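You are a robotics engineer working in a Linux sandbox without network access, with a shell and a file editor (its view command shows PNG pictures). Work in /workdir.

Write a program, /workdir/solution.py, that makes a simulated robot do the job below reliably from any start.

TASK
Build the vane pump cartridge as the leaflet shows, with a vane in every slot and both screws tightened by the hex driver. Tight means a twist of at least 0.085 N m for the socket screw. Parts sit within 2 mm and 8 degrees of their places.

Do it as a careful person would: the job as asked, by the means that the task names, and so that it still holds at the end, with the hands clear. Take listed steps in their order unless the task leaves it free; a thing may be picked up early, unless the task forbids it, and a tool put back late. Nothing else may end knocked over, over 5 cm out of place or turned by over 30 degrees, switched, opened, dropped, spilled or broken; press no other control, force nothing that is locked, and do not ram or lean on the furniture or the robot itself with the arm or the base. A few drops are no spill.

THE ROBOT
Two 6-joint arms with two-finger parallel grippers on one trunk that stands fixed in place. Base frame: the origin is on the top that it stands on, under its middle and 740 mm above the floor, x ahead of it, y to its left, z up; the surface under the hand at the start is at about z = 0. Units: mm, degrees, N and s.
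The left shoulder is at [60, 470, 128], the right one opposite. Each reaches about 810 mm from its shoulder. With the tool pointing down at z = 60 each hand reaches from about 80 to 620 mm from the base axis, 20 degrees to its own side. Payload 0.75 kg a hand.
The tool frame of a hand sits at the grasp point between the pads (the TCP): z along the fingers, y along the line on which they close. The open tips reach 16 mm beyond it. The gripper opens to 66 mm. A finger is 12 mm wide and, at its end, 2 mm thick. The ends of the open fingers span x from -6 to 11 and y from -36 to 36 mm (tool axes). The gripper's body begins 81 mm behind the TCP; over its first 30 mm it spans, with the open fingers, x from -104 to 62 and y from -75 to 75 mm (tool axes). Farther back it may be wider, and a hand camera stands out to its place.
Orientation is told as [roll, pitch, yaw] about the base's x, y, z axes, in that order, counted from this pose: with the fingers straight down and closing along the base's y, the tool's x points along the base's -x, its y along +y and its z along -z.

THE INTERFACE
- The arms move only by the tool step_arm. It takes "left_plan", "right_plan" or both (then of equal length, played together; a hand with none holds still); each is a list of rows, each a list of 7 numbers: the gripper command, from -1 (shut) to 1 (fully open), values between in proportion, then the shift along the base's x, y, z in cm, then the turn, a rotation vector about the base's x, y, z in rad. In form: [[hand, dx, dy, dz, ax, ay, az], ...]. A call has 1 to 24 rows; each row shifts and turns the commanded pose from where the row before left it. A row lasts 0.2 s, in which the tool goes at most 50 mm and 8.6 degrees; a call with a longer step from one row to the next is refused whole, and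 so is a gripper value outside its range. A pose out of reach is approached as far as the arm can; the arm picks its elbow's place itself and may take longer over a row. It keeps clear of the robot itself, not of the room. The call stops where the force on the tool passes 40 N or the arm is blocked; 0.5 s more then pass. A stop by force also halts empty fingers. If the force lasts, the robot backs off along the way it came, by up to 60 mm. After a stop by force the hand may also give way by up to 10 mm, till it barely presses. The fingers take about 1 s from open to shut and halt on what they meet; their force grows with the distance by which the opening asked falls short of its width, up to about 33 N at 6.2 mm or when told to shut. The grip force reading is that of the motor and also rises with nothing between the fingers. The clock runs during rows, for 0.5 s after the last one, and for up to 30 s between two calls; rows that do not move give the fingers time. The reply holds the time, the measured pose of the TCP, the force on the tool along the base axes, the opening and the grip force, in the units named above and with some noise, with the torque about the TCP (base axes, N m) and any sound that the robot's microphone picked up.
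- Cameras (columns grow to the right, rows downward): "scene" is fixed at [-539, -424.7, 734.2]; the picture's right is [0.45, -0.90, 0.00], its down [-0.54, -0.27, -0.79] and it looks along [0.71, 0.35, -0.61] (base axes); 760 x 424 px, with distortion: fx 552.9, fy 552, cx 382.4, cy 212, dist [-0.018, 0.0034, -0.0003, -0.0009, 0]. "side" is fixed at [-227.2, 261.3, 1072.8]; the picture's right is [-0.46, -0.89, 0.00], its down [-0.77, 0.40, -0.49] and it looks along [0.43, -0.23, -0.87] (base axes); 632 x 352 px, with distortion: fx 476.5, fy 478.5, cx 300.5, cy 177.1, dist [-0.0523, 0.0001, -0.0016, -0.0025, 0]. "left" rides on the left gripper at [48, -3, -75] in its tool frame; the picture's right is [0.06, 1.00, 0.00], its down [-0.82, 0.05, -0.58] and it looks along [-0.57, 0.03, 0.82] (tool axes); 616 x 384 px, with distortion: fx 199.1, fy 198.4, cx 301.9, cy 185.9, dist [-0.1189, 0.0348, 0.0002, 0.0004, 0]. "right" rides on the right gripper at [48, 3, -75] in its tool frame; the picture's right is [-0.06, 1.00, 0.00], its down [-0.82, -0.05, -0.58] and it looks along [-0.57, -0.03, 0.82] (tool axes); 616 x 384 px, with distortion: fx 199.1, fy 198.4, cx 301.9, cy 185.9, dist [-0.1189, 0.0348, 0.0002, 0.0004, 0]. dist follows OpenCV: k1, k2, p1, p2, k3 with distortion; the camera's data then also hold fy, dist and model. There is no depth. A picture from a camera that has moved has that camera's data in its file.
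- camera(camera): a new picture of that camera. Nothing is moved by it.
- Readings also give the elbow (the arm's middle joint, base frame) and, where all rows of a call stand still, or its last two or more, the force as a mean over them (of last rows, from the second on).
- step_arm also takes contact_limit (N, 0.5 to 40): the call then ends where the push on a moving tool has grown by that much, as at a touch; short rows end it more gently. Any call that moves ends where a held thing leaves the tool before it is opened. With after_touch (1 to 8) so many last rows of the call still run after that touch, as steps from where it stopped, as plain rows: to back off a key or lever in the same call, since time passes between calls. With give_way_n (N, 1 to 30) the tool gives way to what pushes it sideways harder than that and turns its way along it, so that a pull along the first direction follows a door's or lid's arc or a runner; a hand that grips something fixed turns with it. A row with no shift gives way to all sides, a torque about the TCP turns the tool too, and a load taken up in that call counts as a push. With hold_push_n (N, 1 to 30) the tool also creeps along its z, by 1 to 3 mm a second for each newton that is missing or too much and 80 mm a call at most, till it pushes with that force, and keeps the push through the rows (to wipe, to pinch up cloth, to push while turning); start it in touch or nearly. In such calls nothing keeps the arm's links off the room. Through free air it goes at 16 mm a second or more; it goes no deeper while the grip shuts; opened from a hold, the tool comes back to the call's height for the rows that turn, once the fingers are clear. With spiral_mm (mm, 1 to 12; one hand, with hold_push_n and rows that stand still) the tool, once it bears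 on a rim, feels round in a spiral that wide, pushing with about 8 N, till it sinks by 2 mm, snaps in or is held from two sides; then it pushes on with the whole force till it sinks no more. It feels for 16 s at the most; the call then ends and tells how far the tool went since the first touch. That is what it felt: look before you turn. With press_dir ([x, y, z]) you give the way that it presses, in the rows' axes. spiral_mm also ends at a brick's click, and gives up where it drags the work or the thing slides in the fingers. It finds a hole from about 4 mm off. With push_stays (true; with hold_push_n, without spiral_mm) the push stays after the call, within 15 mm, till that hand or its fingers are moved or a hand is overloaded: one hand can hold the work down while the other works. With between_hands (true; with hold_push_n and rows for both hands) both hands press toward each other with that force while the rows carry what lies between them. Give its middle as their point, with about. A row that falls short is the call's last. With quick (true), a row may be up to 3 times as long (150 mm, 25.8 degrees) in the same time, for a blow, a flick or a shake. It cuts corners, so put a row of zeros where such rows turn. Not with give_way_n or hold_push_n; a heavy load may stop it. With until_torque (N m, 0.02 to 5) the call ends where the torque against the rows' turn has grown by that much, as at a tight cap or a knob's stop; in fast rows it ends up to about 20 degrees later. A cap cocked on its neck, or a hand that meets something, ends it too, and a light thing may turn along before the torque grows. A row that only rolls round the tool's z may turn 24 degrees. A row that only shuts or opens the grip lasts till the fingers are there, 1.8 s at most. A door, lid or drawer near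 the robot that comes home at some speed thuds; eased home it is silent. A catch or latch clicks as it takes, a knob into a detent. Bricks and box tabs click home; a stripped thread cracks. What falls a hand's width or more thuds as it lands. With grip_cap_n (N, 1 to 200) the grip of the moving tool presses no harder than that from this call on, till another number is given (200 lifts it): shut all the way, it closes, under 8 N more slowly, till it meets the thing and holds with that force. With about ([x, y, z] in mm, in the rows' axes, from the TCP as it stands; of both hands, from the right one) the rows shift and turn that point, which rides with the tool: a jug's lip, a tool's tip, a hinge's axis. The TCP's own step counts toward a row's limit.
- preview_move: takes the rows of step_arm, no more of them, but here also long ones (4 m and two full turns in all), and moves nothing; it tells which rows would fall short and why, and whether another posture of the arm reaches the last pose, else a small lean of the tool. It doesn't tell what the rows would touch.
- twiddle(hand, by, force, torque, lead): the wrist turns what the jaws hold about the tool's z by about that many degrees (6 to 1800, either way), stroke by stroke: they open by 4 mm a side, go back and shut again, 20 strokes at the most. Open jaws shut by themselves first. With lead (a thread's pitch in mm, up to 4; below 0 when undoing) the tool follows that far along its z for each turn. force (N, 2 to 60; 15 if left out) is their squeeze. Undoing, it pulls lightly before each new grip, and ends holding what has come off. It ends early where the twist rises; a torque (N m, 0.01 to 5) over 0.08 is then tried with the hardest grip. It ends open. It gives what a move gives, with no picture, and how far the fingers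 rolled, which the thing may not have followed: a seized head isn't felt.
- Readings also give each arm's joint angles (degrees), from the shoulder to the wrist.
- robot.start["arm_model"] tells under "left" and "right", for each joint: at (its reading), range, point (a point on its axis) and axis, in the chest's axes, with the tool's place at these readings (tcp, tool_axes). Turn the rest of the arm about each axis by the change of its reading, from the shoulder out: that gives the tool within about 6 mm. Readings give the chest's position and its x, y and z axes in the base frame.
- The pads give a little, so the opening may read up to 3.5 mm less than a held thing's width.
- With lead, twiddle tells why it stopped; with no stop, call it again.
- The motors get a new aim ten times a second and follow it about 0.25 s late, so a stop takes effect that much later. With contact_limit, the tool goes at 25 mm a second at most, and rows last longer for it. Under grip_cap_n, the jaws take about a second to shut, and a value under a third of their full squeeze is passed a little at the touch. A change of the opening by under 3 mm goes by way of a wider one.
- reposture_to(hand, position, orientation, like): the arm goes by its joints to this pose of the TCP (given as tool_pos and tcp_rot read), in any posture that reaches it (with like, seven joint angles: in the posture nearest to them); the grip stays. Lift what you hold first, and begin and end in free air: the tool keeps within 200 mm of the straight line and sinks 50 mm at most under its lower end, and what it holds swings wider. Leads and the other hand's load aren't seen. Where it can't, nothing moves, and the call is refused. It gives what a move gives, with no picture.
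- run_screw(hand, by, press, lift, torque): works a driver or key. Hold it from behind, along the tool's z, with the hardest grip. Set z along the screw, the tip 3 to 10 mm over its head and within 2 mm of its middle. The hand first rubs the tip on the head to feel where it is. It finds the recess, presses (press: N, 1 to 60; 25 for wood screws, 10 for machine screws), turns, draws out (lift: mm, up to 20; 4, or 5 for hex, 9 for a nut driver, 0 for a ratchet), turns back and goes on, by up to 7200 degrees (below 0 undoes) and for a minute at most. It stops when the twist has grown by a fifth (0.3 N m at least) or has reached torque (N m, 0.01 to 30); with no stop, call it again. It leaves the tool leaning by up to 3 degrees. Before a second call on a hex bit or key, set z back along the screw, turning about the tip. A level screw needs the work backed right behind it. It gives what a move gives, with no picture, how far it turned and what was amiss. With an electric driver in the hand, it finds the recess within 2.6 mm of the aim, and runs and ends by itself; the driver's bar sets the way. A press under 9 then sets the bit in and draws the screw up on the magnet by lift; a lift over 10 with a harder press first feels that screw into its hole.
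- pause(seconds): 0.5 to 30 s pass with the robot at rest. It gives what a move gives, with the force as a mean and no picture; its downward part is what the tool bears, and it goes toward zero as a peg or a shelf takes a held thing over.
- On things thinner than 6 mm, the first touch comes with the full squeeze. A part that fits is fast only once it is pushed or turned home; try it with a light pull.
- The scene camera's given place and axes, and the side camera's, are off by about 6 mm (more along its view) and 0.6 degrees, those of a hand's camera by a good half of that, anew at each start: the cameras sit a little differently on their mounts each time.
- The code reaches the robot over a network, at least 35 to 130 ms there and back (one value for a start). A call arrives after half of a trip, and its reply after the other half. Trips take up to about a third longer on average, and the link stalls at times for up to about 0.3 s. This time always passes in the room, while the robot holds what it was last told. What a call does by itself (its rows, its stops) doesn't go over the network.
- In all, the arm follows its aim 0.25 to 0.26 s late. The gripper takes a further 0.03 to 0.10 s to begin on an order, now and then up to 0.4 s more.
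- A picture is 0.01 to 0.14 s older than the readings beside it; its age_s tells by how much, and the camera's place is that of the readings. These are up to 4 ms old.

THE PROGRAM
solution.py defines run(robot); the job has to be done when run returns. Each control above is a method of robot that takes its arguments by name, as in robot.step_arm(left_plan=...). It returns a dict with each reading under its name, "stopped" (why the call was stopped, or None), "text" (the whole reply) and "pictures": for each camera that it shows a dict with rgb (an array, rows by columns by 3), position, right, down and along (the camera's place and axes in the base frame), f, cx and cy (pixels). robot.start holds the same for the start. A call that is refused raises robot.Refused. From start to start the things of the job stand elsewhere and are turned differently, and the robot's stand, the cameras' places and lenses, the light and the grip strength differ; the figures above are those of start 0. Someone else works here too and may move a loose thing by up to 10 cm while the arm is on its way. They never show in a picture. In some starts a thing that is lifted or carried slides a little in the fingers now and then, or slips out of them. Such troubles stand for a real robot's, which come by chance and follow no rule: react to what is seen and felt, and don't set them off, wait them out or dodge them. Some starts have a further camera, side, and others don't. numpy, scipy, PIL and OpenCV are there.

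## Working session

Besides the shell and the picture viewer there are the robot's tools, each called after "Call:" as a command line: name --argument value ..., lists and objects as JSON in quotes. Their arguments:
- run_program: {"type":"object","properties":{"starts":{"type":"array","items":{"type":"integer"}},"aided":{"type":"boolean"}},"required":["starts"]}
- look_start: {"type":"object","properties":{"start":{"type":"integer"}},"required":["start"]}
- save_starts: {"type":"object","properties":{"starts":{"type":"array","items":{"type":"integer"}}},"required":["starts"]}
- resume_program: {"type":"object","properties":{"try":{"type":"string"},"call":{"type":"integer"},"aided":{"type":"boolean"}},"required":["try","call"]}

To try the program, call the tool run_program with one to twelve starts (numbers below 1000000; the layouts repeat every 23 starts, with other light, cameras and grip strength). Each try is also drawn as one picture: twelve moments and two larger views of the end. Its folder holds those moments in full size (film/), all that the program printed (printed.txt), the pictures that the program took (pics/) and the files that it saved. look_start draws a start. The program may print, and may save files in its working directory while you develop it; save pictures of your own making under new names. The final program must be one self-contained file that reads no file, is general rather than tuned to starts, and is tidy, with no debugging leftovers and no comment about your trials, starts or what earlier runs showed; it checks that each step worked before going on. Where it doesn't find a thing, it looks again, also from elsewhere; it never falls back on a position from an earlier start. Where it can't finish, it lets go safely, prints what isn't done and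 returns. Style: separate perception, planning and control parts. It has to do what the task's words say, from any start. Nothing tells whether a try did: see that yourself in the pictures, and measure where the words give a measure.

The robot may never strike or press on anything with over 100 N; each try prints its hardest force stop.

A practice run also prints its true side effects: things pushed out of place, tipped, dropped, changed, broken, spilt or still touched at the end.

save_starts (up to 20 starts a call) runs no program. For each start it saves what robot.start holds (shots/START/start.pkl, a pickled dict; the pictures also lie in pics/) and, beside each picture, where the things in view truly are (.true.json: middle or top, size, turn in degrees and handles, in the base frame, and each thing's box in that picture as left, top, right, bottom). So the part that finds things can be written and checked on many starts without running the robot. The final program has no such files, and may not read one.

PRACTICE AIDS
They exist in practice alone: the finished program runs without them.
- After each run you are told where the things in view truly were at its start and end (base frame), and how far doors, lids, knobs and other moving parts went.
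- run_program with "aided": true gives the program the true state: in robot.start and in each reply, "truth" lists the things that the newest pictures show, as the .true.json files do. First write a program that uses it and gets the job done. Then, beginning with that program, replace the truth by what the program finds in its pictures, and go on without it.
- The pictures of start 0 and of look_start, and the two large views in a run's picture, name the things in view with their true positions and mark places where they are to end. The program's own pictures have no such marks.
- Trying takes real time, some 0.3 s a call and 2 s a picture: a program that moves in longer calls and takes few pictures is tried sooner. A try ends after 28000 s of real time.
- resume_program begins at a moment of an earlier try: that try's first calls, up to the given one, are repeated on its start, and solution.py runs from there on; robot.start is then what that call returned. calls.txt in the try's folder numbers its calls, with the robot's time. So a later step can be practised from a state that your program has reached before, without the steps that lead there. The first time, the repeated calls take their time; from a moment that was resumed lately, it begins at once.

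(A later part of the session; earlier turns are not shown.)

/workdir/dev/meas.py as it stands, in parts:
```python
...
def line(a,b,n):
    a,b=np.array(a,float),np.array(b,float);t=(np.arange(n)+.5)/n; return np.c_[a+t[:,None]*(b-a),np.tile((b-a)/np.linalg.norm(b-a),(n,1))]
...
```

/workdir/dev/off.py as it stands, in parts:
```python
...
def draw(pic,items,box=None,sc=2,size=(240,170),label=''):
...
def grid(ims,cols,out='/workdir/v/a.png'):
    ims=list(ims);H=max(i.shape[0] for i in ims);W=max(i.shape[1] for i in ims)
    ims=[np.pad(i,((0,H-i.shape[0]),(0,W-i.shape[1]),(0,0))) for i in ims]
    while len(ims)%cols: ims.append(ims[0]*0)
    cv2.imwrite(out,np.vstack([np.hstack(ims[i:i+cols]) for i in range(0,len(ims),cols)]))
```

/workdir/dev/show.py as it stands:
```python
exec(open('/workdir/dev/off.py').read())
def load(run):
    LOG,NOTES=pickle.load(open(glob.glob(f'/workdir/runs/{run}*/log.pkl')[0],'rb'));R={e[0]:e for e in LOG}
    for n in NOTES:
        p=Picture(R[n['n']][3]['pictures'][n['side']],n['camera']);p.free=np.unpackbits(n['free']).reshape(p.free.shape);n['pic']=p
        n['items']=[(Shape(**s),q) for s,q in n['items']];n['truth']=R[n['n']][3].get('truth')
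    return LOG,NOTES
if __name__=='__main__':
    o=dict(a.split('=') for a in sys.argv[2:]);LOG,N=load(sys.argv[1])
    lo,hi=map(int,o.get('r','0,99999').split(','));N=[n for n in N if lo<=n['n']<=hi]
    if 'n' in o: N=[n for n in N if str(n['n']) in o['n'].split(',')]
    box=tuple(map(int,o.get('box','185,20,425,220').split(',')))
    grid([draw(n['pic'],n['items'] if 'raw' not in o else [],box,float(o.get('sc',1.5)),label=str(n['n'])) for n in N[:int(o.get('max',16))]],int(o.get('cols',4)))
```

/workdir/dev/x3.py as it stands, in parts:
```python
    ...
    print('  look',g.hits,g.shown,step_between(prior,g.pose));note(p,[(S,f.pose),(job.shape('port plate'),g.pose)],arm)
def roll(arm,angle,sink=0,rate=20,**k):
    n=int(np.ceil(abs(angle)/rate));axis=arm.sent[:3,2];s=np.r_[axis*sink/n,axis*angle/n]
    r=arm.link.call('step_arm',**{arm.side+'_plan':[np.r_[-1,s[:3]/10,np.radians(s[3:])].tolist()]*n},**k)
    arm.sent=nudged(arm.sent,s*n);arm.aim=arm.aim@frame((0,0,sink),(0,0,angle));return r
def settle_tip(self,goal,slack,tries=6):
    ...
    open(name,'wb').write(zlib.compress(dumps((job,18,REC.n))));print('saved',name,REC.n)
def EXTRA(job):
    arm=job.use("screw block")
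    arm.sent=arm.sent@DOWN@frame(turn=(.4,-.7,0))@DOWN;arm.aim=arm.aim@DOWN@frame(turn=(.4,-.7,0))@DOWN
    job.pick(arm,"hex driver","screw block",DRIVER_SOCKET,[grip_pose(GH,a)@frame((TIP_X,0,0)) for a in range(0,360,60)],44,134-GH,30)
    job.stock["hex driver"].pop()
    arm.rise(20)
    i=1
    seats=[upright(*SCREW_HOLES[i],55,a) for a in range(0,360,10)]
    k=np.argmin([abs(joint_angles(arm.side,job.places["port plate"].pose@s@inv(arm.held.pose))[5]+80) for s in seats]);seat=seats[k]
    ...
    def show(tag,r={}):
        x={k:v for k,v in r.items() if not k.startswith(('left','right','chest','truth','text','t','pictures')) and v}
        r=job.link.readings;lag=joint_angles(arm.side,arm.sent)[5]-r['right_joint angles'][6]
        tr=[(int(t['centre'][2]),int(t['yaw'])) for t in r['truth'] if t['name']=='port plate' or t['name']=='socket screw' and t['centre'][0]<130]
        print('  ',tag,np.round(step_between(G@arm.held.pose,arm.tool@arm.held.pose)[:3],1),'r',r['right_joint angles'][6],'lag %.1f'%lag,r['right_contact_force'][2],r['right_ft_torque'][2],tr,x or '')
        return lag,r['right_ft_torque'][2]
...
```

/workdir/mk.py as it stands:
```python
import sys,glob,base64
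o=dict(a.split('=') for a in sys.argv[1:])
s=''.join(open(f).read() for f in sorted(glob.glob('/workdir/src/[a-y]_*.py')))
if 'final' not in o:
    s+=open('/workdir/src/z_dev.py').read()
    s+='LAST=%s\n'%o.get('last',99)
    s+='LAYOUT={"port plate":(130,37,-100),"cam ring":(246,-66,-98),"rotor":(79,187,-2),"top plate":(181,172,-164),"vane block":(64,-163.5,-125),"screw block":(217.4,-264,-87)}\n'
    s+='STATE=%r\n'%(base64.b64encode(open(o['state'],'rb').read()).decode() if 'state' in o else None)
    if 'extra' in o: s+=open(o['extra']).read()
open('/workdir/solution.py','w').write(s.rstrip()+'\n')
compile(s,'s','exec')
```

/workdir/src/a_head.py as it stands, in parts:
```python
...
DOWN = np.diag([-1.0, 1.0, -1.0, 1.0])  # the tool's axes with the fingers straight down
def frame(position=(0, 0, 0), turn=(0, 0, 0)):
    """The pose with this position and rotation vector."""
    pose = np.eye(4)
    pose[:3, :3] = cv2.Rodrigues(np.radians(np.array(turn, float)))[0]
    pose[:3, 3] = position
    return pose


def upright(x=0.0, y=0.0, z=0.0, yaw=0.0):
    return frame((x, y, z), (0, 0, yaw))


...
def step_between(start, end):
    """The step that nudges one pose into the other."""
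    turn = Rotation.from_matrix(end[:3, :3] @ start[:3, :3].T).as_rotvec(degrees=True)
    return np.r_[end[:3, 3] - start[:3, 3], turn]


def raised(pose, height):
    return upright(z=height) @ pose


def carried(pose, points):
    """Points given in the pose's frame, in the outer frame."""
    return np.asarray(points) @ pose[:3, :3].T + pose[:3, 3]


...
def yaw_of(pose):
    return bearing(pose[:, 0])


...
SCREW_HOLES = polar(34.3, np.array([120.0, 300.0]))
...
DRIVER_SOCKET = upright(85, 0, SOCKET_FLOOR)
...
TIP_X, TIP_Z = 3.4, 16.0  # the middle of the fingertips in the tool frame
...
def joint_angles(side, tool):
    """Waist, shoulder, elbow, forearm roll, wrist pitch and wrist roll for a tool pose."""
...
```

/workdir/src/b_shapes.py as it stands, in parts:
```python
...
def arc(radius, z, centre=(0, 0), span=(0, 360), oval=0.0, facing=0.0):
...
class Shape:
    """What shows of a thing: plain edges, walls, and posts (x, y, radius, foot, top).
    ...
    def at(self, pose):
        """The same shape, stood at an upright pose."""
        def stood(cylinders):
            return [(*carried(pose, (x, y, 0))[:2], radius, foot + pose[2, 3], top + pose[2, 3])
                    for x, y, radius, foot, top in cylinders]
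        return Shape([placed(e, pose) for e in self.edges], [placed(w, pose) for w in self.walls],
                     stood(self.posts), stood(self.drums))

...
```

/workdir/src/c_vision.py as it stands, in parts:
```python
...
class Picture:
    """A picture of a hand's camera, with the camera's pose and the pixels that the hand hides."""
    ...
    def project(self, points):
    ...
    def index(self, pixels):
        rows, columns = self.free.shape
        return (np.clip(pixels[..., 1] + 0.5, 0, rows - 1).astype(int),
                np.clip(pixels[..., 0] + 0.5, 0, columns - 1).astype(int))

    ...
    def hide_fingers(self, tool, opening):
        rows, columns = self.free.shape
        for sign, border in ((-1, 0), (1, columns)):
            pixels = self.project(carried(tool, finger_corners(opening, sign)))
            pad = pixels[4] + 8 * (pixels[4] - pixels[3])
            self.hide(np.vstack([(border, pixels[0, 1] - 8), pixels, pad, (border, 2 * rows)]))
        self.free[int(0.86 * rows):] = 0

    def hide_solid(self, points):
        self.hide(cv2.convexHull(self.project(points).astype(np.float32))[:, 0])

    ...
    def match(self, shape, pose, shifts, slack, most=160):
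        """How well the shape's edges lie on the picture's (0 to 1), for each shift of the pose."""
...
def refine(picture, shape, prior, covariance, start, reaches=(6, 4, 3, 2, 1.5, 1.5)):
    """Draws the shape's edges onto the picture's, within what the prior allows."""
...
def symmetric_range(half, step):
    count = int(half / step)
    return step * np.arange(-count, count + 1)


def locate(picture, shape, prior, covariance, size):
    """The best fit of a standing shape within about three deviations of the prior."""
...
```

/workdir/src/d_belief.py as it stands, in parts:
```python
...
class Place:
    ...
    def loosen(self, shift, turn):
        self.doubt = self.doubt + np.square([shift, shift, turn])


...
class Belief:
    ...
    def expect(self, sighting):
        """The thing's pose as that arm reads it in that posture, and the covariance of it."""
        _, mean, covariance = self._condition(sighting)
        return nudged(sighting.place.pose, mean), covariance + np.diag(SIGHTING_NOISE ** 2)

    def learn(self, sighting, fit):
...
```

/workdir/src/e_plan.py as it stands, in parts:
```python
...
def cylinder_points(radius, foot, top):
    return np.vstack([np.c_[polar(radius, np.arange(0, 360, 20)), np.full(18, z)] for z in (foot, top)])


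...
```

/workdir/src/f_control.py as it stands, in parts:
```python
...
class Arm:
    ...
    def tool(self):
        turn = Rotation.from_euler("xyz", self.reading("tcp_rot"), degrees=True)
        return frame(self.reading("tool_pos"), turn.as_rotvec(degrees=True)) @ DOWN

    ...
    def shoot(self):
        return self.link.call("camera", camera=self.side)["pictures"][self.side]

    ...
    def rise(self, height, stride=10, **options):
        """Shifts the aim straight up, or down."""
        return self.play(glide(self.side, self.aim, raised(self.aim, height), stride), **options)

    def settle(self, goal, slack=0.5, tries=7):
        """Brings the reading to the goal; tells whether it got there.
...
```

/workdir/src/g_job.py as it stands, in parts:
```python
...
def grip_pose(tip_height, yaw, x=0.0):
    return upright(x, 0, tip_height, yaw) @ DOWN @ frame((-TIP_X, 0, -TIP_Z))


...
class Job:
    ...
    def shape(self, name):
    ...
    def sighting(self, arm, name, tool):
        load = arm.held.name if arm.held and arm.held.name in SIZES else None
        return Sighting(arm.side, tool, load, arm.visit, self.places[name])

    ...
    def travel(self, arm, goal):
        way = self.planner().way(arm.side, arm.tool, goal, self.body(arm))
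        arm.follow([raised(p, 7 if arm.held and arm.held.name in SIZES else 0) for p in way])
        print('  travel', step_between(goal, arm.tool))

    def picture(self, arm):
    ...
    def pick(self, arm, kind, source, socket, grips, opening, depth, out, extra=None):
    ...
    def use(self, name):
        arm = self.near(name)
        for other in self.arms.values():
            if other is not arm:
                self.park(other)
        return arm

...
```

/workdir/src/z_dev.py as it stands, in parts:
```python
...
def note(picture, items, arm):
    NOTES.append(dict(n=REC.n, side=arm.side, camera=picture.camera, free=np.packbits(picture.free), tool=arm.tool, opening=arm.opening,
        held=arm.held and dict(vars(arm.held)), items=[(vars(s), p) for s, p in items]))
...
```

View /workdir/v/a.png

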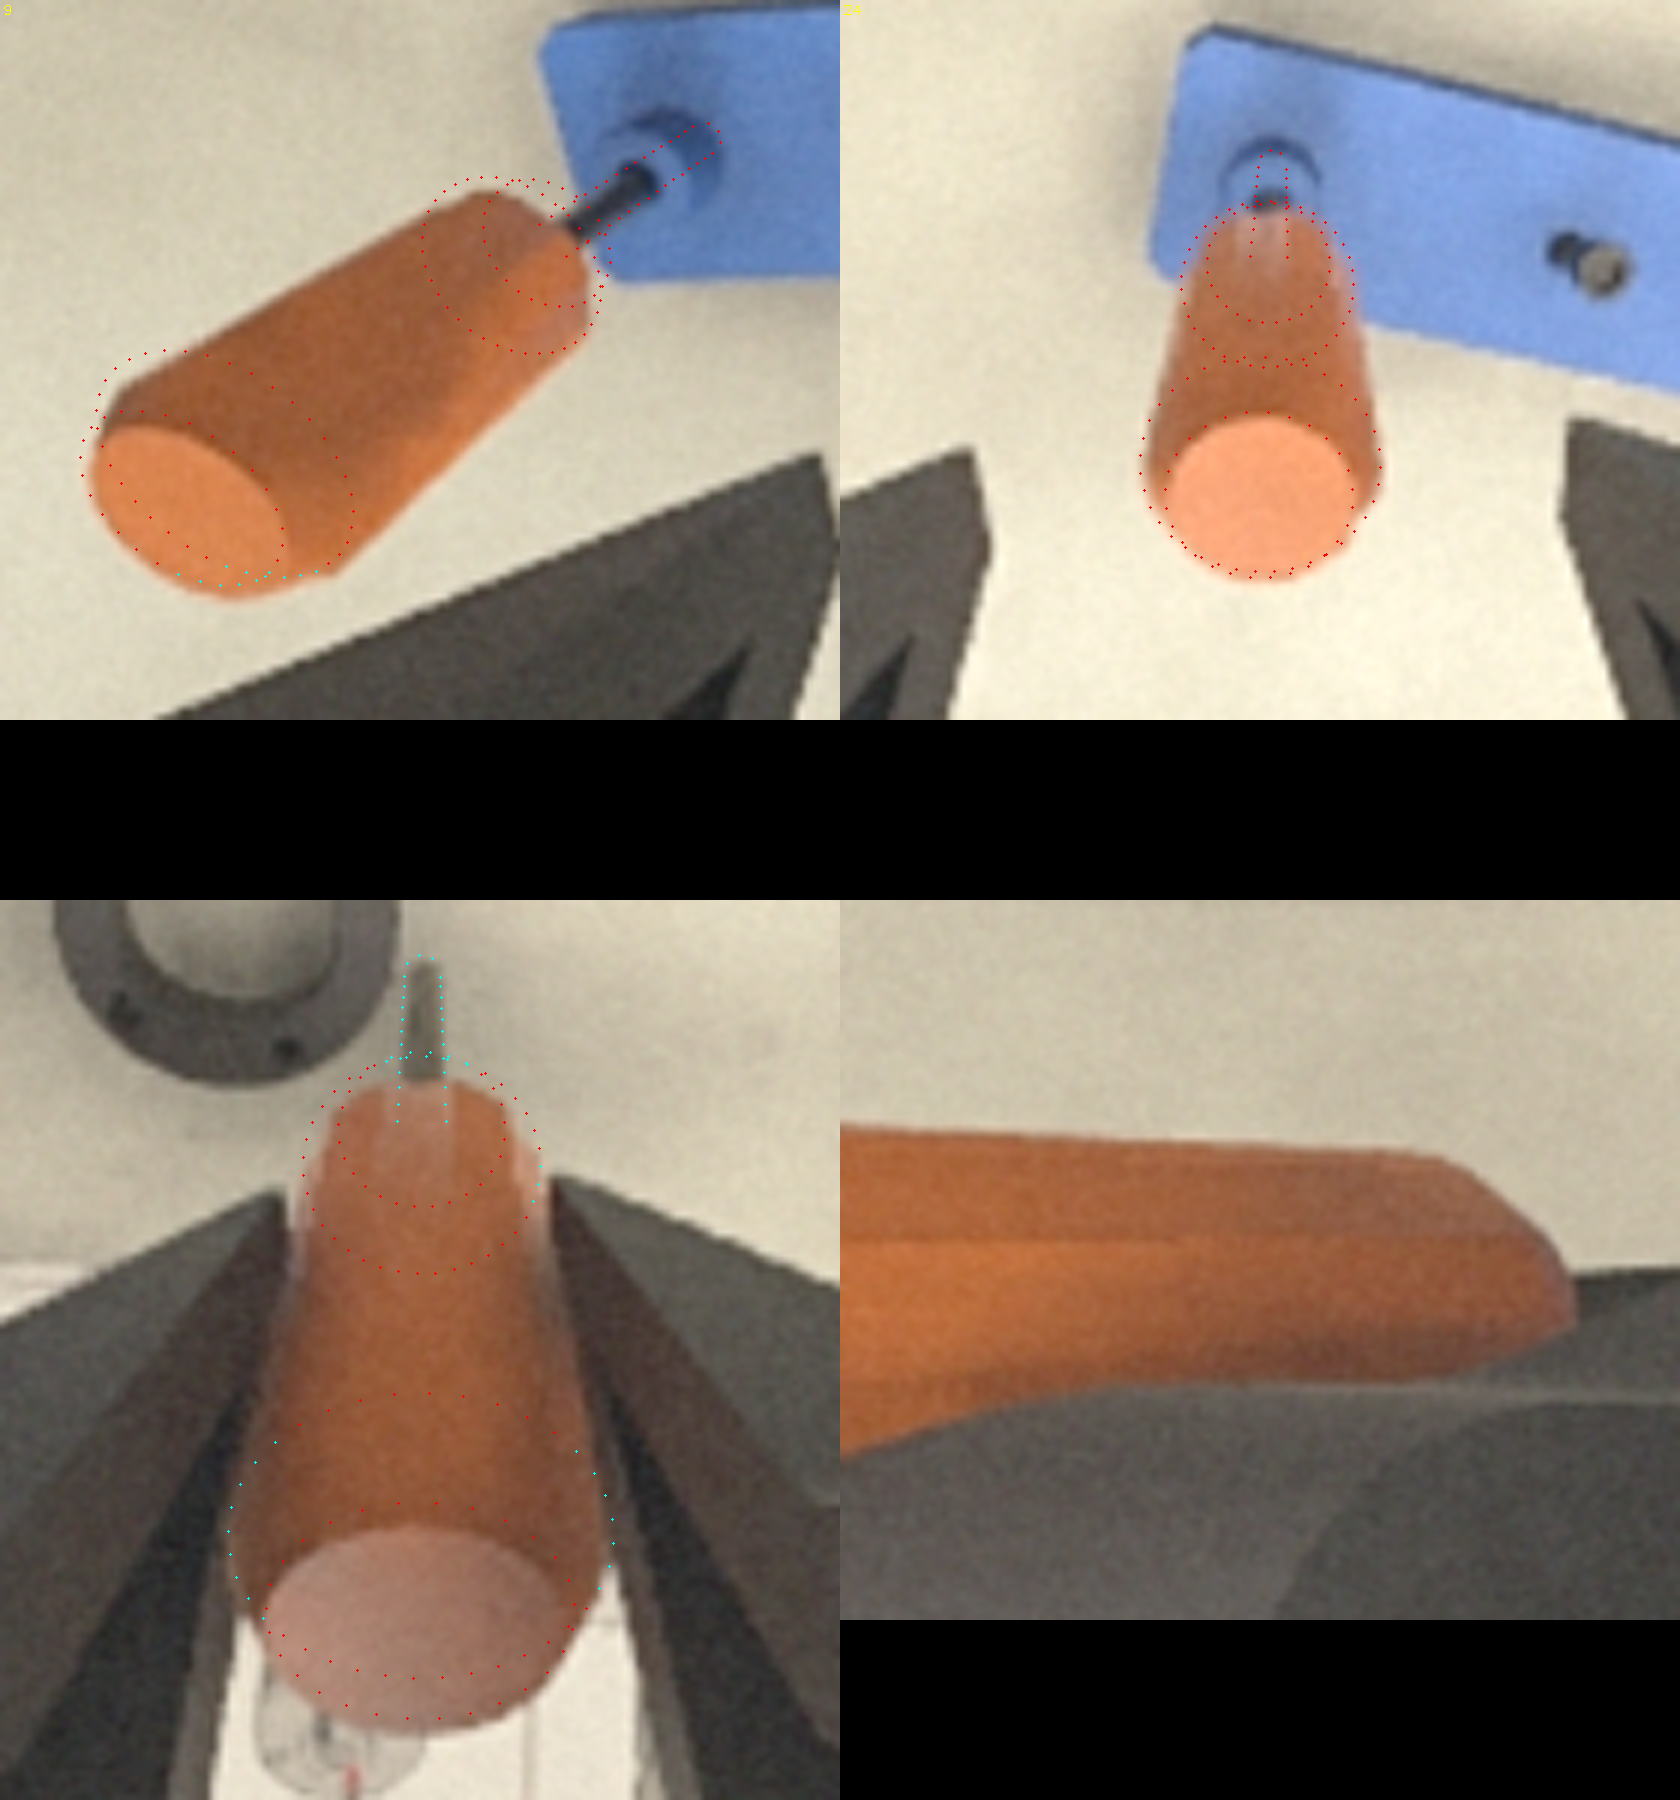

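```bash
cd /workdir && cat > dev/drv.py <<'EOF'
DRV=Shape([arc(8.6,134),arc(8.6,134,span=(6,366))],posts=[(0,0,2.65,3,22),(0,0,2.65,12,36),(0,0,11.5,100,126)])
def pitched(pose,pitch,about=8):
    return frame((0,0,about))@frame(turn=(0,pitch,0))@frame((0,0,-about))@pose
def rod_end(picture,tool,pose,radius,half=7):
    pitches=symmetric_range(half,0.05)
    end=frame(pose[:3,3]+(radius,0,0))
    px=picture.project(np.array([(tool@pitched(end,a))[:3,3] for a in pitches]))
    def strip(across,along):
        return np.mean([cv2.remap(picture.smooth,np.float32(px+(u,v))[None],None,cv2.INTER_CUBIC)[0] for u in across for v in along],0)
    def contrast(along):
        m=strip((-1,0,1),along);return np.minimum(norm(m-strip((-5,-6),along),axis=1),norm(m-strip((5,6),along),axis=1))
    coarse=contrast((1.5,2.5,3.5))-2*contrast((-1.5,-2.5,-3.5))
    i=coarse.argmax();near=abs(px[:,1]-px[i,1])<2
    fine=norm(strip((-1,0,1),(.75,))-strip((-1,0,1),(-.75,)),axis=1)*near
    return pitches[fine.argmax()],coarse[i]
def held_driver(p,tool,pose):
    zc=pose[2,3]-8
    pr=tool@pose@upright(z=zc);S=DRV.at(upright(z=-zc));B=np.kron(np.eye(2),tool[:3,:3])
    cov=B@np.diag([.5,.5,6,.5,3,.1])**2@B.T
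    f=max((refine(p,S,pr,cov,raised(pr,z)) for z in range(-12,13,2)),key=lambda f:f.hits)
    new=inv(tool)@f.pose@upright(z=-zc)
    a,c=rod_end(p,tool,new,2.6);new=pitched(new,a)
    pr=tool@new@upright(z=zc);cov=B@np.diag([.3,.5,2,.5,.05,.1])**2@B.T
    f=refine(p,S,pr,cov,pr,(4,3,2,1.5));new=inv(tool)@f.pose@upright(z=-zc)
    b,c=rod_end(p,tool,new,2.6,2);new=pitched(new,b)
    print('  held',f.hits,f.shown,'tip',new[:3,3],'grip',carried(new,(0,0,new[2,3]-8))[:2],'%.1f %.1f c%d'%(a,b,c))
    return new
EOF
cat > /tmp/z.py <<'EOF'
exec(open('/workdir/dev/show.py').read().split("if __name__")[0]);exec(open('/workdir/dev/drv.py').read())
LOG,N=load('018');ims=[];pose=N[1]['held']['pose'];pose=frame((0,0,94))@frame(turn=(180,0,0))
for n in N:
    if len(n['items'])!=2: continue
    p=Picture(n['pic'].data,n['camera']);p.hide_fingers(n['tool'],n['opening']+3)
    pose=held_driver(p,n['tool'],pose);print(n['n'],n['held']['pose'][:3,3])
    ims.append(draw(p,[(DRV+Shape([arc(2.6,0)]),n['tool']@pose)],(255,100,350,300),4,label=str(n['n'])))
grid(ims[:10],5)
EOF
python3 /tmp/z.py
```

```text
  held 18 63 tip [ 7.24  0.27 91.62] grip [ 0.54 -0.07] 5.7 0.0 c88
430 [ 2.37  0.18 93.21]
  held 31 74 tip [13.48 -0.14 82.58] grip [1.52 0.02] 4.7 -0.1 c121
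446 [-2.99 -0.28 92.18]
  held 34 70 tip [10.7  -0.43 94.46] grip [-0.98  0.02] -3.0 0.2 c47
460 [-1.49 -0.44 91.97]
  held 29 66 tip [ 8.72 -0.68 85.17] grip [0.81 0.26] -3.0 0.1 c70
473 [ 2.68  0.21 91.49]
  held 37 70 tip [ 8.07 -1.   82.91] grip [ 0.84 -0.11] -1.2 0.1 c23
490 [-3.25 -0.22 90.66]
  held 46 76 tip [13.8  -0.67 77.55] grip [1.53 0.64] 5.2 -0.2 c37
501 [ 0.29 -0.11 90.55]
  held 28 74 tip [10.21 -0.   86.03] grip [0.06 0.51] -3.2 0.0 c154
523 [ 0.96 -0.28 89.59]
  held 22 62 tip [ 2.81  0.47 82.65] grip [0.54 1.  ] -6.0 0.2 c75
542 [ 1.25 -0.41 89.34]
  held 45 56 tip [-0.21  0.46 88.23] grip [1.36 0.1 ] 0.3 -0.2 c99
561 [ 2.2  -0.11 88.8 ]
  held 18 66 tip [12.32  1.13 86.35] grip [1.95 0.68] 7.0 0.0 c227
607 [ 3.86  0.5  87.86]
  held 27 68 tip [14.86  0.58 82.59] grip [2.23 1.24] 4.2 0.0 c62
628 [ 5.25  0.01 80.9 ]
  held 27 74 tip [23.04  0.71 81.49] grip [2.57 1.49] 3.2 -0.4 c22
682 [ 6.83 -0.01 80.88]
  held 24 66 tip [17.75  0.6  81.95] grip [2.29 1.8 ] -7.0 -0.4 c41
702 [ 6.92  0.11 82.88]
  held 23 66 tip [18.13  0.16 84.79] grip [1.58 2.03] -2.6 -0.1 c76
725 [ 4.51  0.54 82.4 ]
  held 32 66 tip [14.2  -0.18 83.17] grip [1.83 1.8 ] -5.5 0.0 c54
749 [ 4.45  0.39 88.4 ]
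  held 36 71 tip [24.51 -0.56 80.89] grip [2.62 1.47] 6.1 -0.1 c124
772 [ 4.91  0.78 83.51]
```

View /workdir/v/a.png

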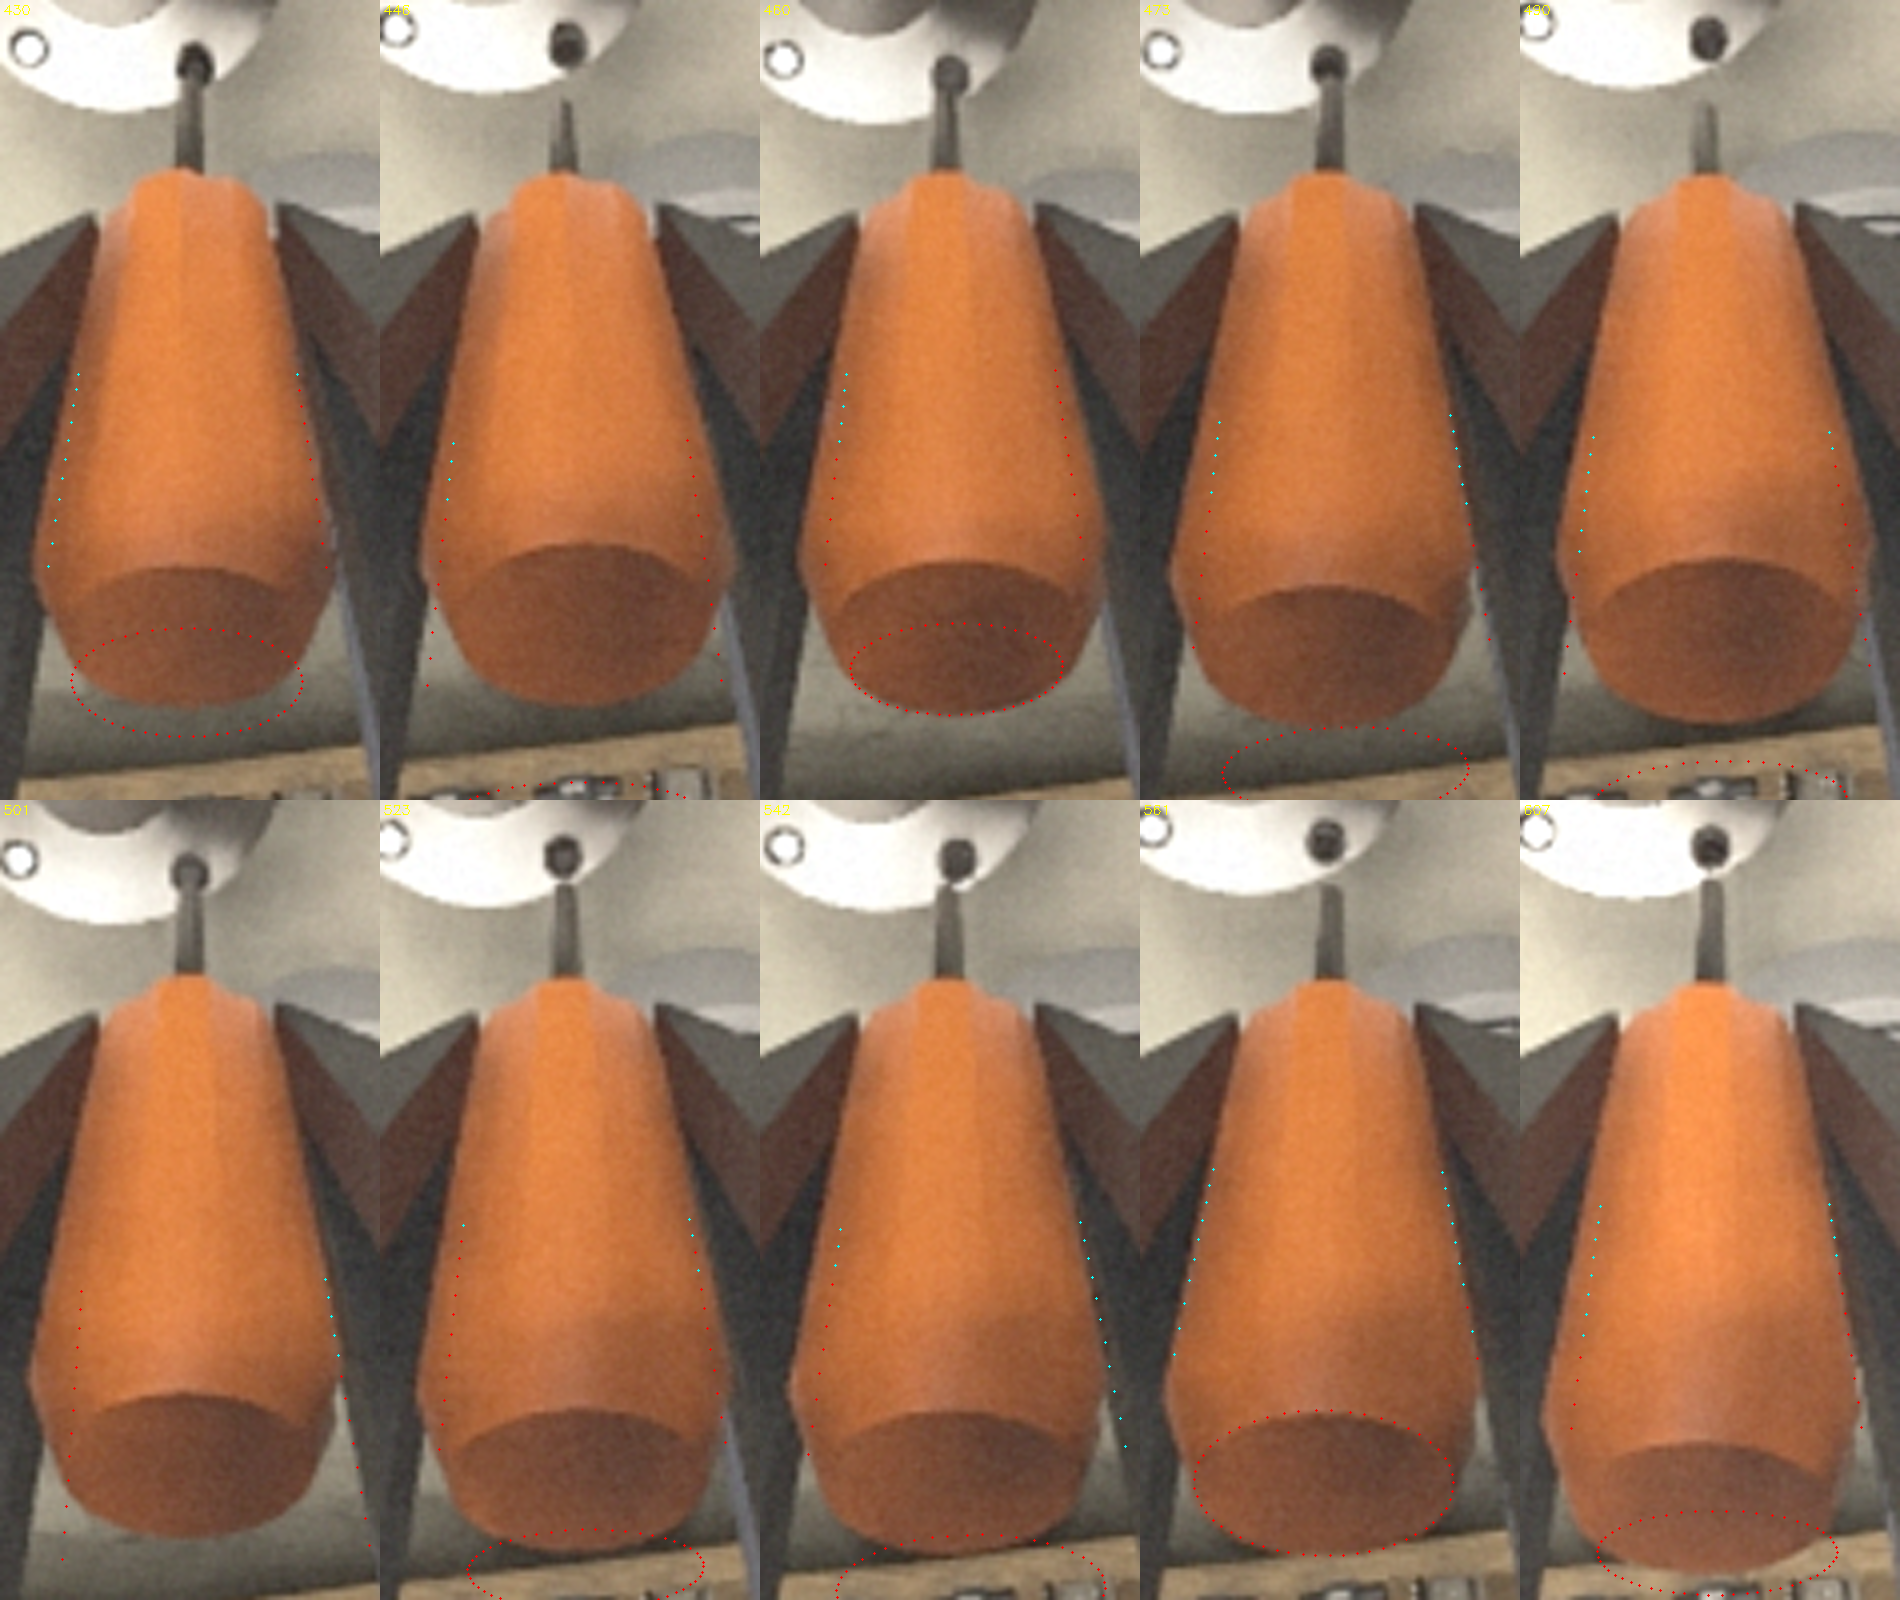

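```bash
cd /workdir && cat > dev/drv.py <<'EOF'
CAP=Shape([arc(8.7,134),arc(8.7,134,span=(6,366))])
def rod_end(picture,line):
    """line: pixels from the rod's root outwards; returns the pixel of its end"""
    def strip(px,across,along):
        return np.mean([cv2.remap(picture.smooth,np.float32(px+(u,v))[None],None,cv2.INTER_CUBIC)[0] for u in across for v in along],0)
    def contrast(px,along):
        m=strip(px,(-1,0,1),along);return np.minimum(norm(m-strip(px,(-5,),along),axis=1),norm(m-strip(px,(5,),along),axis=1))
    def centre(px):
        us=symmetric_range(2.5,.1);q=px+np.c_[us,0*us];al=range(2,10)
        e=lambda w:norm(strip(q,(w+1.5,),al)-strip(q,(w-1.5,),al),axis=1)
        return us[(e(3.2)*e(-3.2)).argmax()]
    best=max(((c[i],u,i) for u in (-1.5,0,1.5) for c in [contrast(line+(u,0),(1.5,2.5,3.5,4.5))-3*contrast(line+(u,0),(-1.5,-2.5,-3.5))] for i in [c.argmax()]))
    i=best[2];line=line+(centre(line[i]),0)
    fine=norm(strip(line,(-1,0,1),(.75,))-strip(line,(-1,0,1),(-.75,)),axis=1)*(abs(line[:,1]-line[i,1])<2)
    return line[fine.argmax()],best[0]
def through(p,tool,pixel,z):
    P=np.array([0,0,z],float)
    for _ in range(4):
        q=p.project(carried(tool,P+np.array([(0,0,0),(1,0,0),(0,1,0)])));P[:2]+=np.linalg.solve((q[1:]-q[0]).T,pixel-q[0])
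    return P
def rod_pose(tip,grip):
    z=(grip-tip)/norm(grip-tip);y=np.cross(z,(1,0,0));y/=norm(y);M=frame(tip);M[:3,:3]=np.c_[np.cross(y,z),y,z];return M
def held_driver(p,tool,pose):
    z0=pose[2,3];xs=symmetric_range(9,.1)
    px,c=rod_end(p,p.project(carried(tool,np.c_[xs+2.6,0*xs,0*xs+z0])))
    grip=np.array([0,0,8.])
    poses=[rod_pose(through(p,tool,px,z0+dz)-(2.6,0,0),grip) for dz in symmetric_range(14,.5)]
    sc=[p.match(CAP,tool@q,(0,0,0),5)[0] for q in poses];q=poses[np.argmax(sc)]
    B=np.kron(np.eye(2),tool[:3,:3]);cov=B@np.diag([.02,.02,2,.5,.2,.1])**2@B.T
    f=refine(p,CAP,tool@q,cov,tool@q,(4,3,2,1.5));n=inv(tool)@f.pose
    new=rod_pose(through(p,tool,px,n[2,3])-(2.6,0,0),carried(n,(0,0,134)))
    print('  held',f.hits,f.shown,'tip',new[:3,3],'grip',carried(new,(0,0,new[2,3]-8))[:2],'%.2f c%d'%(max(sc),c))
    return new@upright(yaw=yaw_of(inv(new)@pose))
EOF
sed -i 's/DRV+Shape/CAP+Shape/; s/print(n\[.n.\],n\[.held.\]\[.pose.\]\[:3,3\])/print(n["n"],n["opening"],n["held"]["pose"][:3,3])/' /tmp/z.py; python3 /tmp/z.py
```

```text
  held 27 54 tip [ 9.58  1.82 82.32] grip [-0.27  0.11] 0.54 c179
430 22.7 [ 2.37  0.18 93.21]
  held 45 54 tip [-4.48 -1.36 91.61] grip [0.66 0.2 ] 0.69 c74
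446 22.7 [-2.99 -0.28 92.18]
  held 33 54 tip [ 8.03  0.99 79.07] grip [-0.1  -0.38] 0.53 c108
460 22.2 [-1.49 -0.44 91.97]
  held 25 54 tip [ 8.51  0.5  80.88] grip [0.1  0.02] 0.49 c106
473 22.0 [ 2.68  0.21 91.49]
  held 28 54 tip [ 6.08 -2.03 84.03] grip [-0.09 -0.13] 0.51 c102
490 22.0 [-3.25 -0.22 90.66]
  held 24 54 tip [ 8.16  1.01 78.99] grip [0.27 0.22] 0.51 c107
501 22.0 [ 0.29 -0.11 90.55]
  held 29 54 tip [ 0.89 -0.71 89.9 ] grip [-0.05  0.11] 0.62 c58
523 22.0 [ 0.96 -0.28 89.59]
  held 25 54 tip [ 1.05 -0.49 89.81] grip [0.42 0.3 ] 0.59 c103
542 22.0 [ 1.25 -0.41 89.34]
  held 44 54 tip [-0.4   0.68 88.67] grip [0.71 0.11] 0.67 c95
561 22.0 [ 2.2  -0.11 88.8 ]
  held 41 54 tip [ 0.6   0.91 87.81] grip [0.27 0.16] 0.65 c95
607 22.0 [ 3.86  0.5  87.86]
  held 27 54 tip [ 6.48  1.69 87.12] grip [ 0.16 -0.13] 0.61 c76
628 22.0 [ 5.25  0.01 80.9 ]
  held 29 54 tip [ 8.13 -1.53 81.92] grip [-0.05  0.36] 0.39 c128
682 22.0 [ 6.83 -0.01 80.88]
  held 22 54 tip [ 8.56 -1.97 83.31] grip [-0.05 -0.03] 0.40 c121
702 22.0 [ 6.92  0.11 82.88]
  held 26 54 tip [ 5.24  1.96 83.49] grip [-0.11  0.07] 0.41 c23
725 22.0 [ 4.51  0.54 82.4 ]
  held 27 54 tip [ 8.34  1.97 80.94] grip [ 0.11 -0.03] 0.42 c20
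749 22.0 [ 4.45  0.39 88.4 ]
  held 24 54 tip [ 5.84  1.91 84.15] grip [-0.17 -0.09] 0.42 c28
772 22.0 [ 4.91  0.78 83.51]
```

View /workdir/v/a.png

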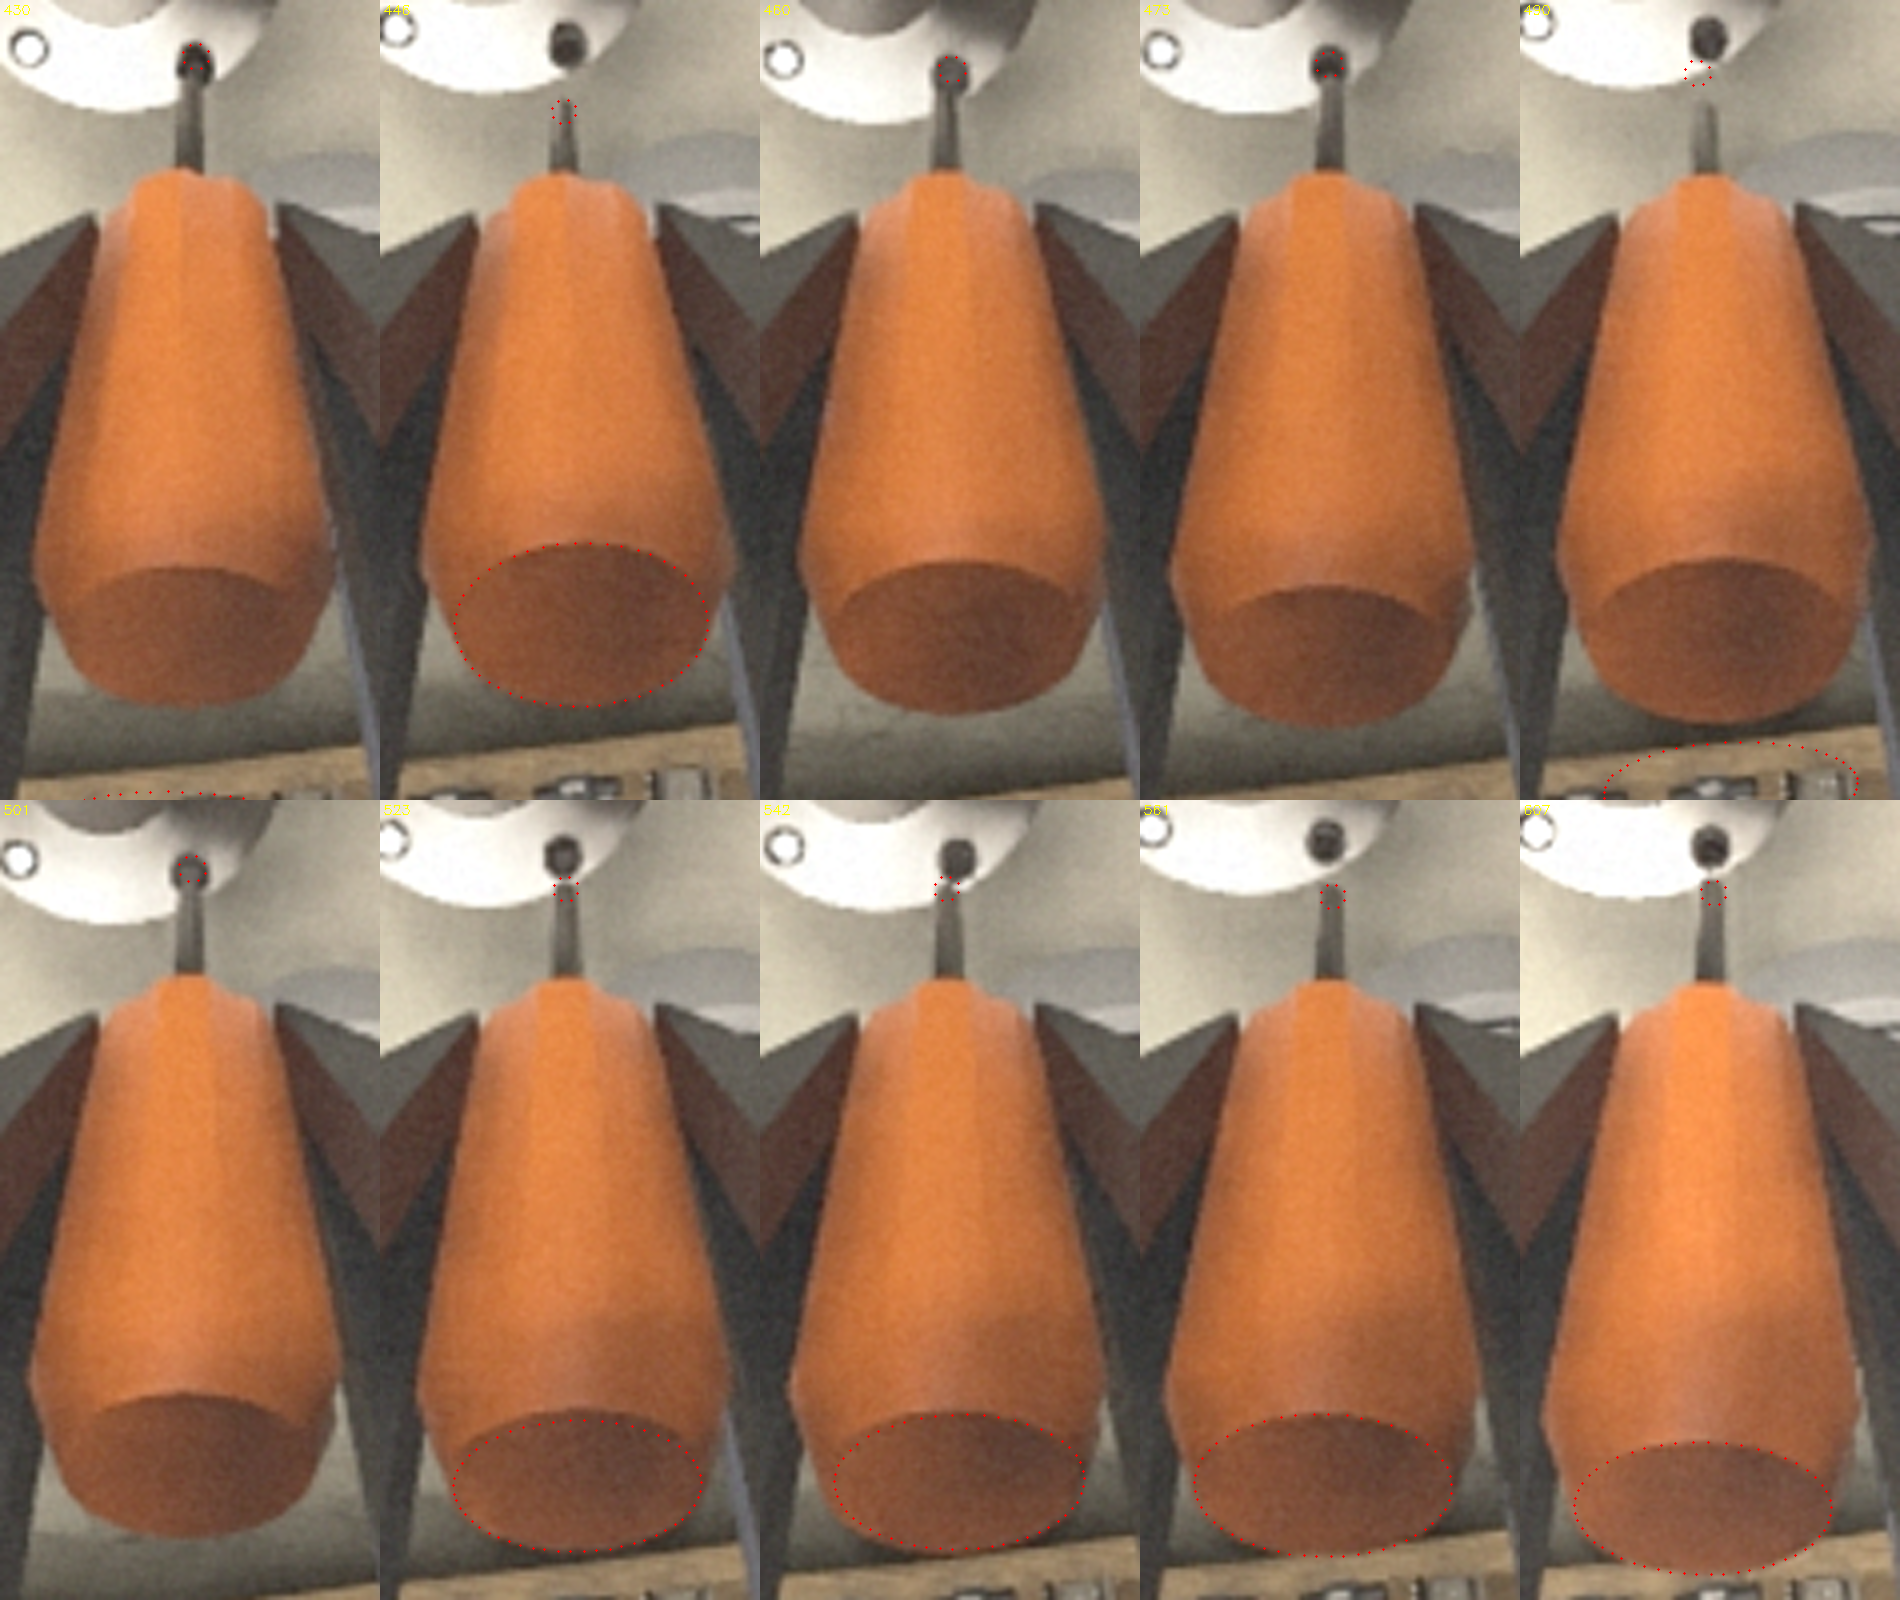

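```bash
cd /workdir && python3 - <<'EOF'
s=open('dev/x3.py').read()
head=s[s.index('def roll'):s.index('def EXTRA')]
open('dev/x5.py','w').write(open('dev/drv.py').read()+head+'''
GH=84
def measure(job,arm,held=True):
    p=Picture(arm.shoot(),arm.tool@arm.mount);p.hide_fingers(arm.tool,arm.opening+3)
    if held: arm.held.pose=held_driver(p,arm.tool,arm.held.pose)
    new=arm.held.pose
    p.hide_solid(carried(arm.tool@new,cylinder_points(3,0,62)));p.hide_solid(carried(arm.tool@new,cylinder_points(12,66,134)))
    sg=job.sighting(arm,'port plate',arm.tool);prior,c=job.belief.expect(sg);g=locate(p,job.shape('port plate'),prior,2*c,42);job.belief.learn(sg,g)
    print('  look',g.hits,g.shown,step_between(prior,g.pose));note(p,[(CAP+Shape([arc(2.6,0)]),arm.tool@new),(job.shape('port plate'),g.pose)],arm)
def EXTRA(job):
    arm=job.use("screw block")
    arm.sent=arm.sent@DOWN@frame(turn=(.4,-.7,0))@DOWN;arm.aim=arm.aim@DOWN@frame(turn=(.4,-.7,0))@DOWN
    job.pick(arm,"hex driver","screw block",DRIVER_SOCKET,[grip_pose(GH,a)@frame((TIP_X,0,0)) for a in range(15,360,30)],44,134-GH,30)
    job.stock["hex driver"].pop()
    arm.rise(20)
    i=1
    seats=[upright(*SCREW_HOLES[i],55,a) for a in range(0,360,10)]
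    k=np.argmin([abs(joint_angles(arm.side,job.places["port plate"].pose@s@inv(arm.held.pose))[5]+110) for s in seats]);seat=seats[k]
    H0=arm.held.pose.copy()
    def H(): M=H0.copy();M[:3,3]=arm.held.pose[:3,3];return M
    def goal(h): return job.goal(arm,"port plate",raised(seat,h)@inv(H()))
    job.travel(arm,goal(30))
    top=0
    def off(): return step_between(G@H(),arm.tool@H())[:3]
    def show(tag,r={}):
        x={k:v for k,v in r.items() if not k.startswith(('left','right','chest','truth','text','t','pictures')) and v}
        r=job.link.readings;lag=joint_angles(arm.side,arm.sent)[5]-r['right_joint angles'][6]
        tr=[(int(t['centre'][2]),int(t['yaw'])) for t in r['truth'] if t['name']=='port plate' or t['name']=='socket screw' and t['centre'][0]<130]
        print('  ',tag,np.round(off(),1),'r',r['right_joint angles'][6],'lag %.1f'%lag,r['right_contact_force'][2],r['right_ft_torque'][2],arm.opening,tr,x or '')
        return lag,r['right_ft_torque'][2]
    tight=0
    for stroke in range(20):
        fine=stroke>=6
        arm.settle(goal(20)@frame((-20,0,0)),4,2);arm.visit+=1;job.places['port plate'].loosen(.5,.5+3*tight);measure(job,arm)
        G=goal(0)
        a=settle_tip(arm,raised(G,top+4),1)
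        if fine:
            measure(job,arm,False);G=goal(0);a=settle_tip(arm,raised(G,top+4),.35)
        show('above%d'%a);z0=arm.tool[2,3];pushed=0
        while pushed-(z0-arm.tool[2,3])<2.5 and off()[2]>top-6:
            d=max(2.5,off()[2]-top);arm.rise(-d,3);pushed+=d;show('down')
        step=20 if fine else 135;done=0;z1=off()[2]
        while done<(270 if not fine or off()[2]<top-2 else 100):
            lag,tq=show('',roll(arm,step,rate=10 if fine else 20));done+=step
            if fine and (tq>.1 or lag>1.3): step=5
            if tq>.3+.1*tight: tight+=1;break
        if fine: note(job.picture(arm),[],arm)
        show('back',roll(arm,-2-lag));done-=2+lag
        arm.rise(24,6);show('up')
        roll(arm,-done)
        top=max(-5,top-done/360)
        if tight>=4: break
''')
EOF
python3 mk.py state=runs/013_start0/state18.bin extra=dev/x5.py
```

```text
(no output)
```

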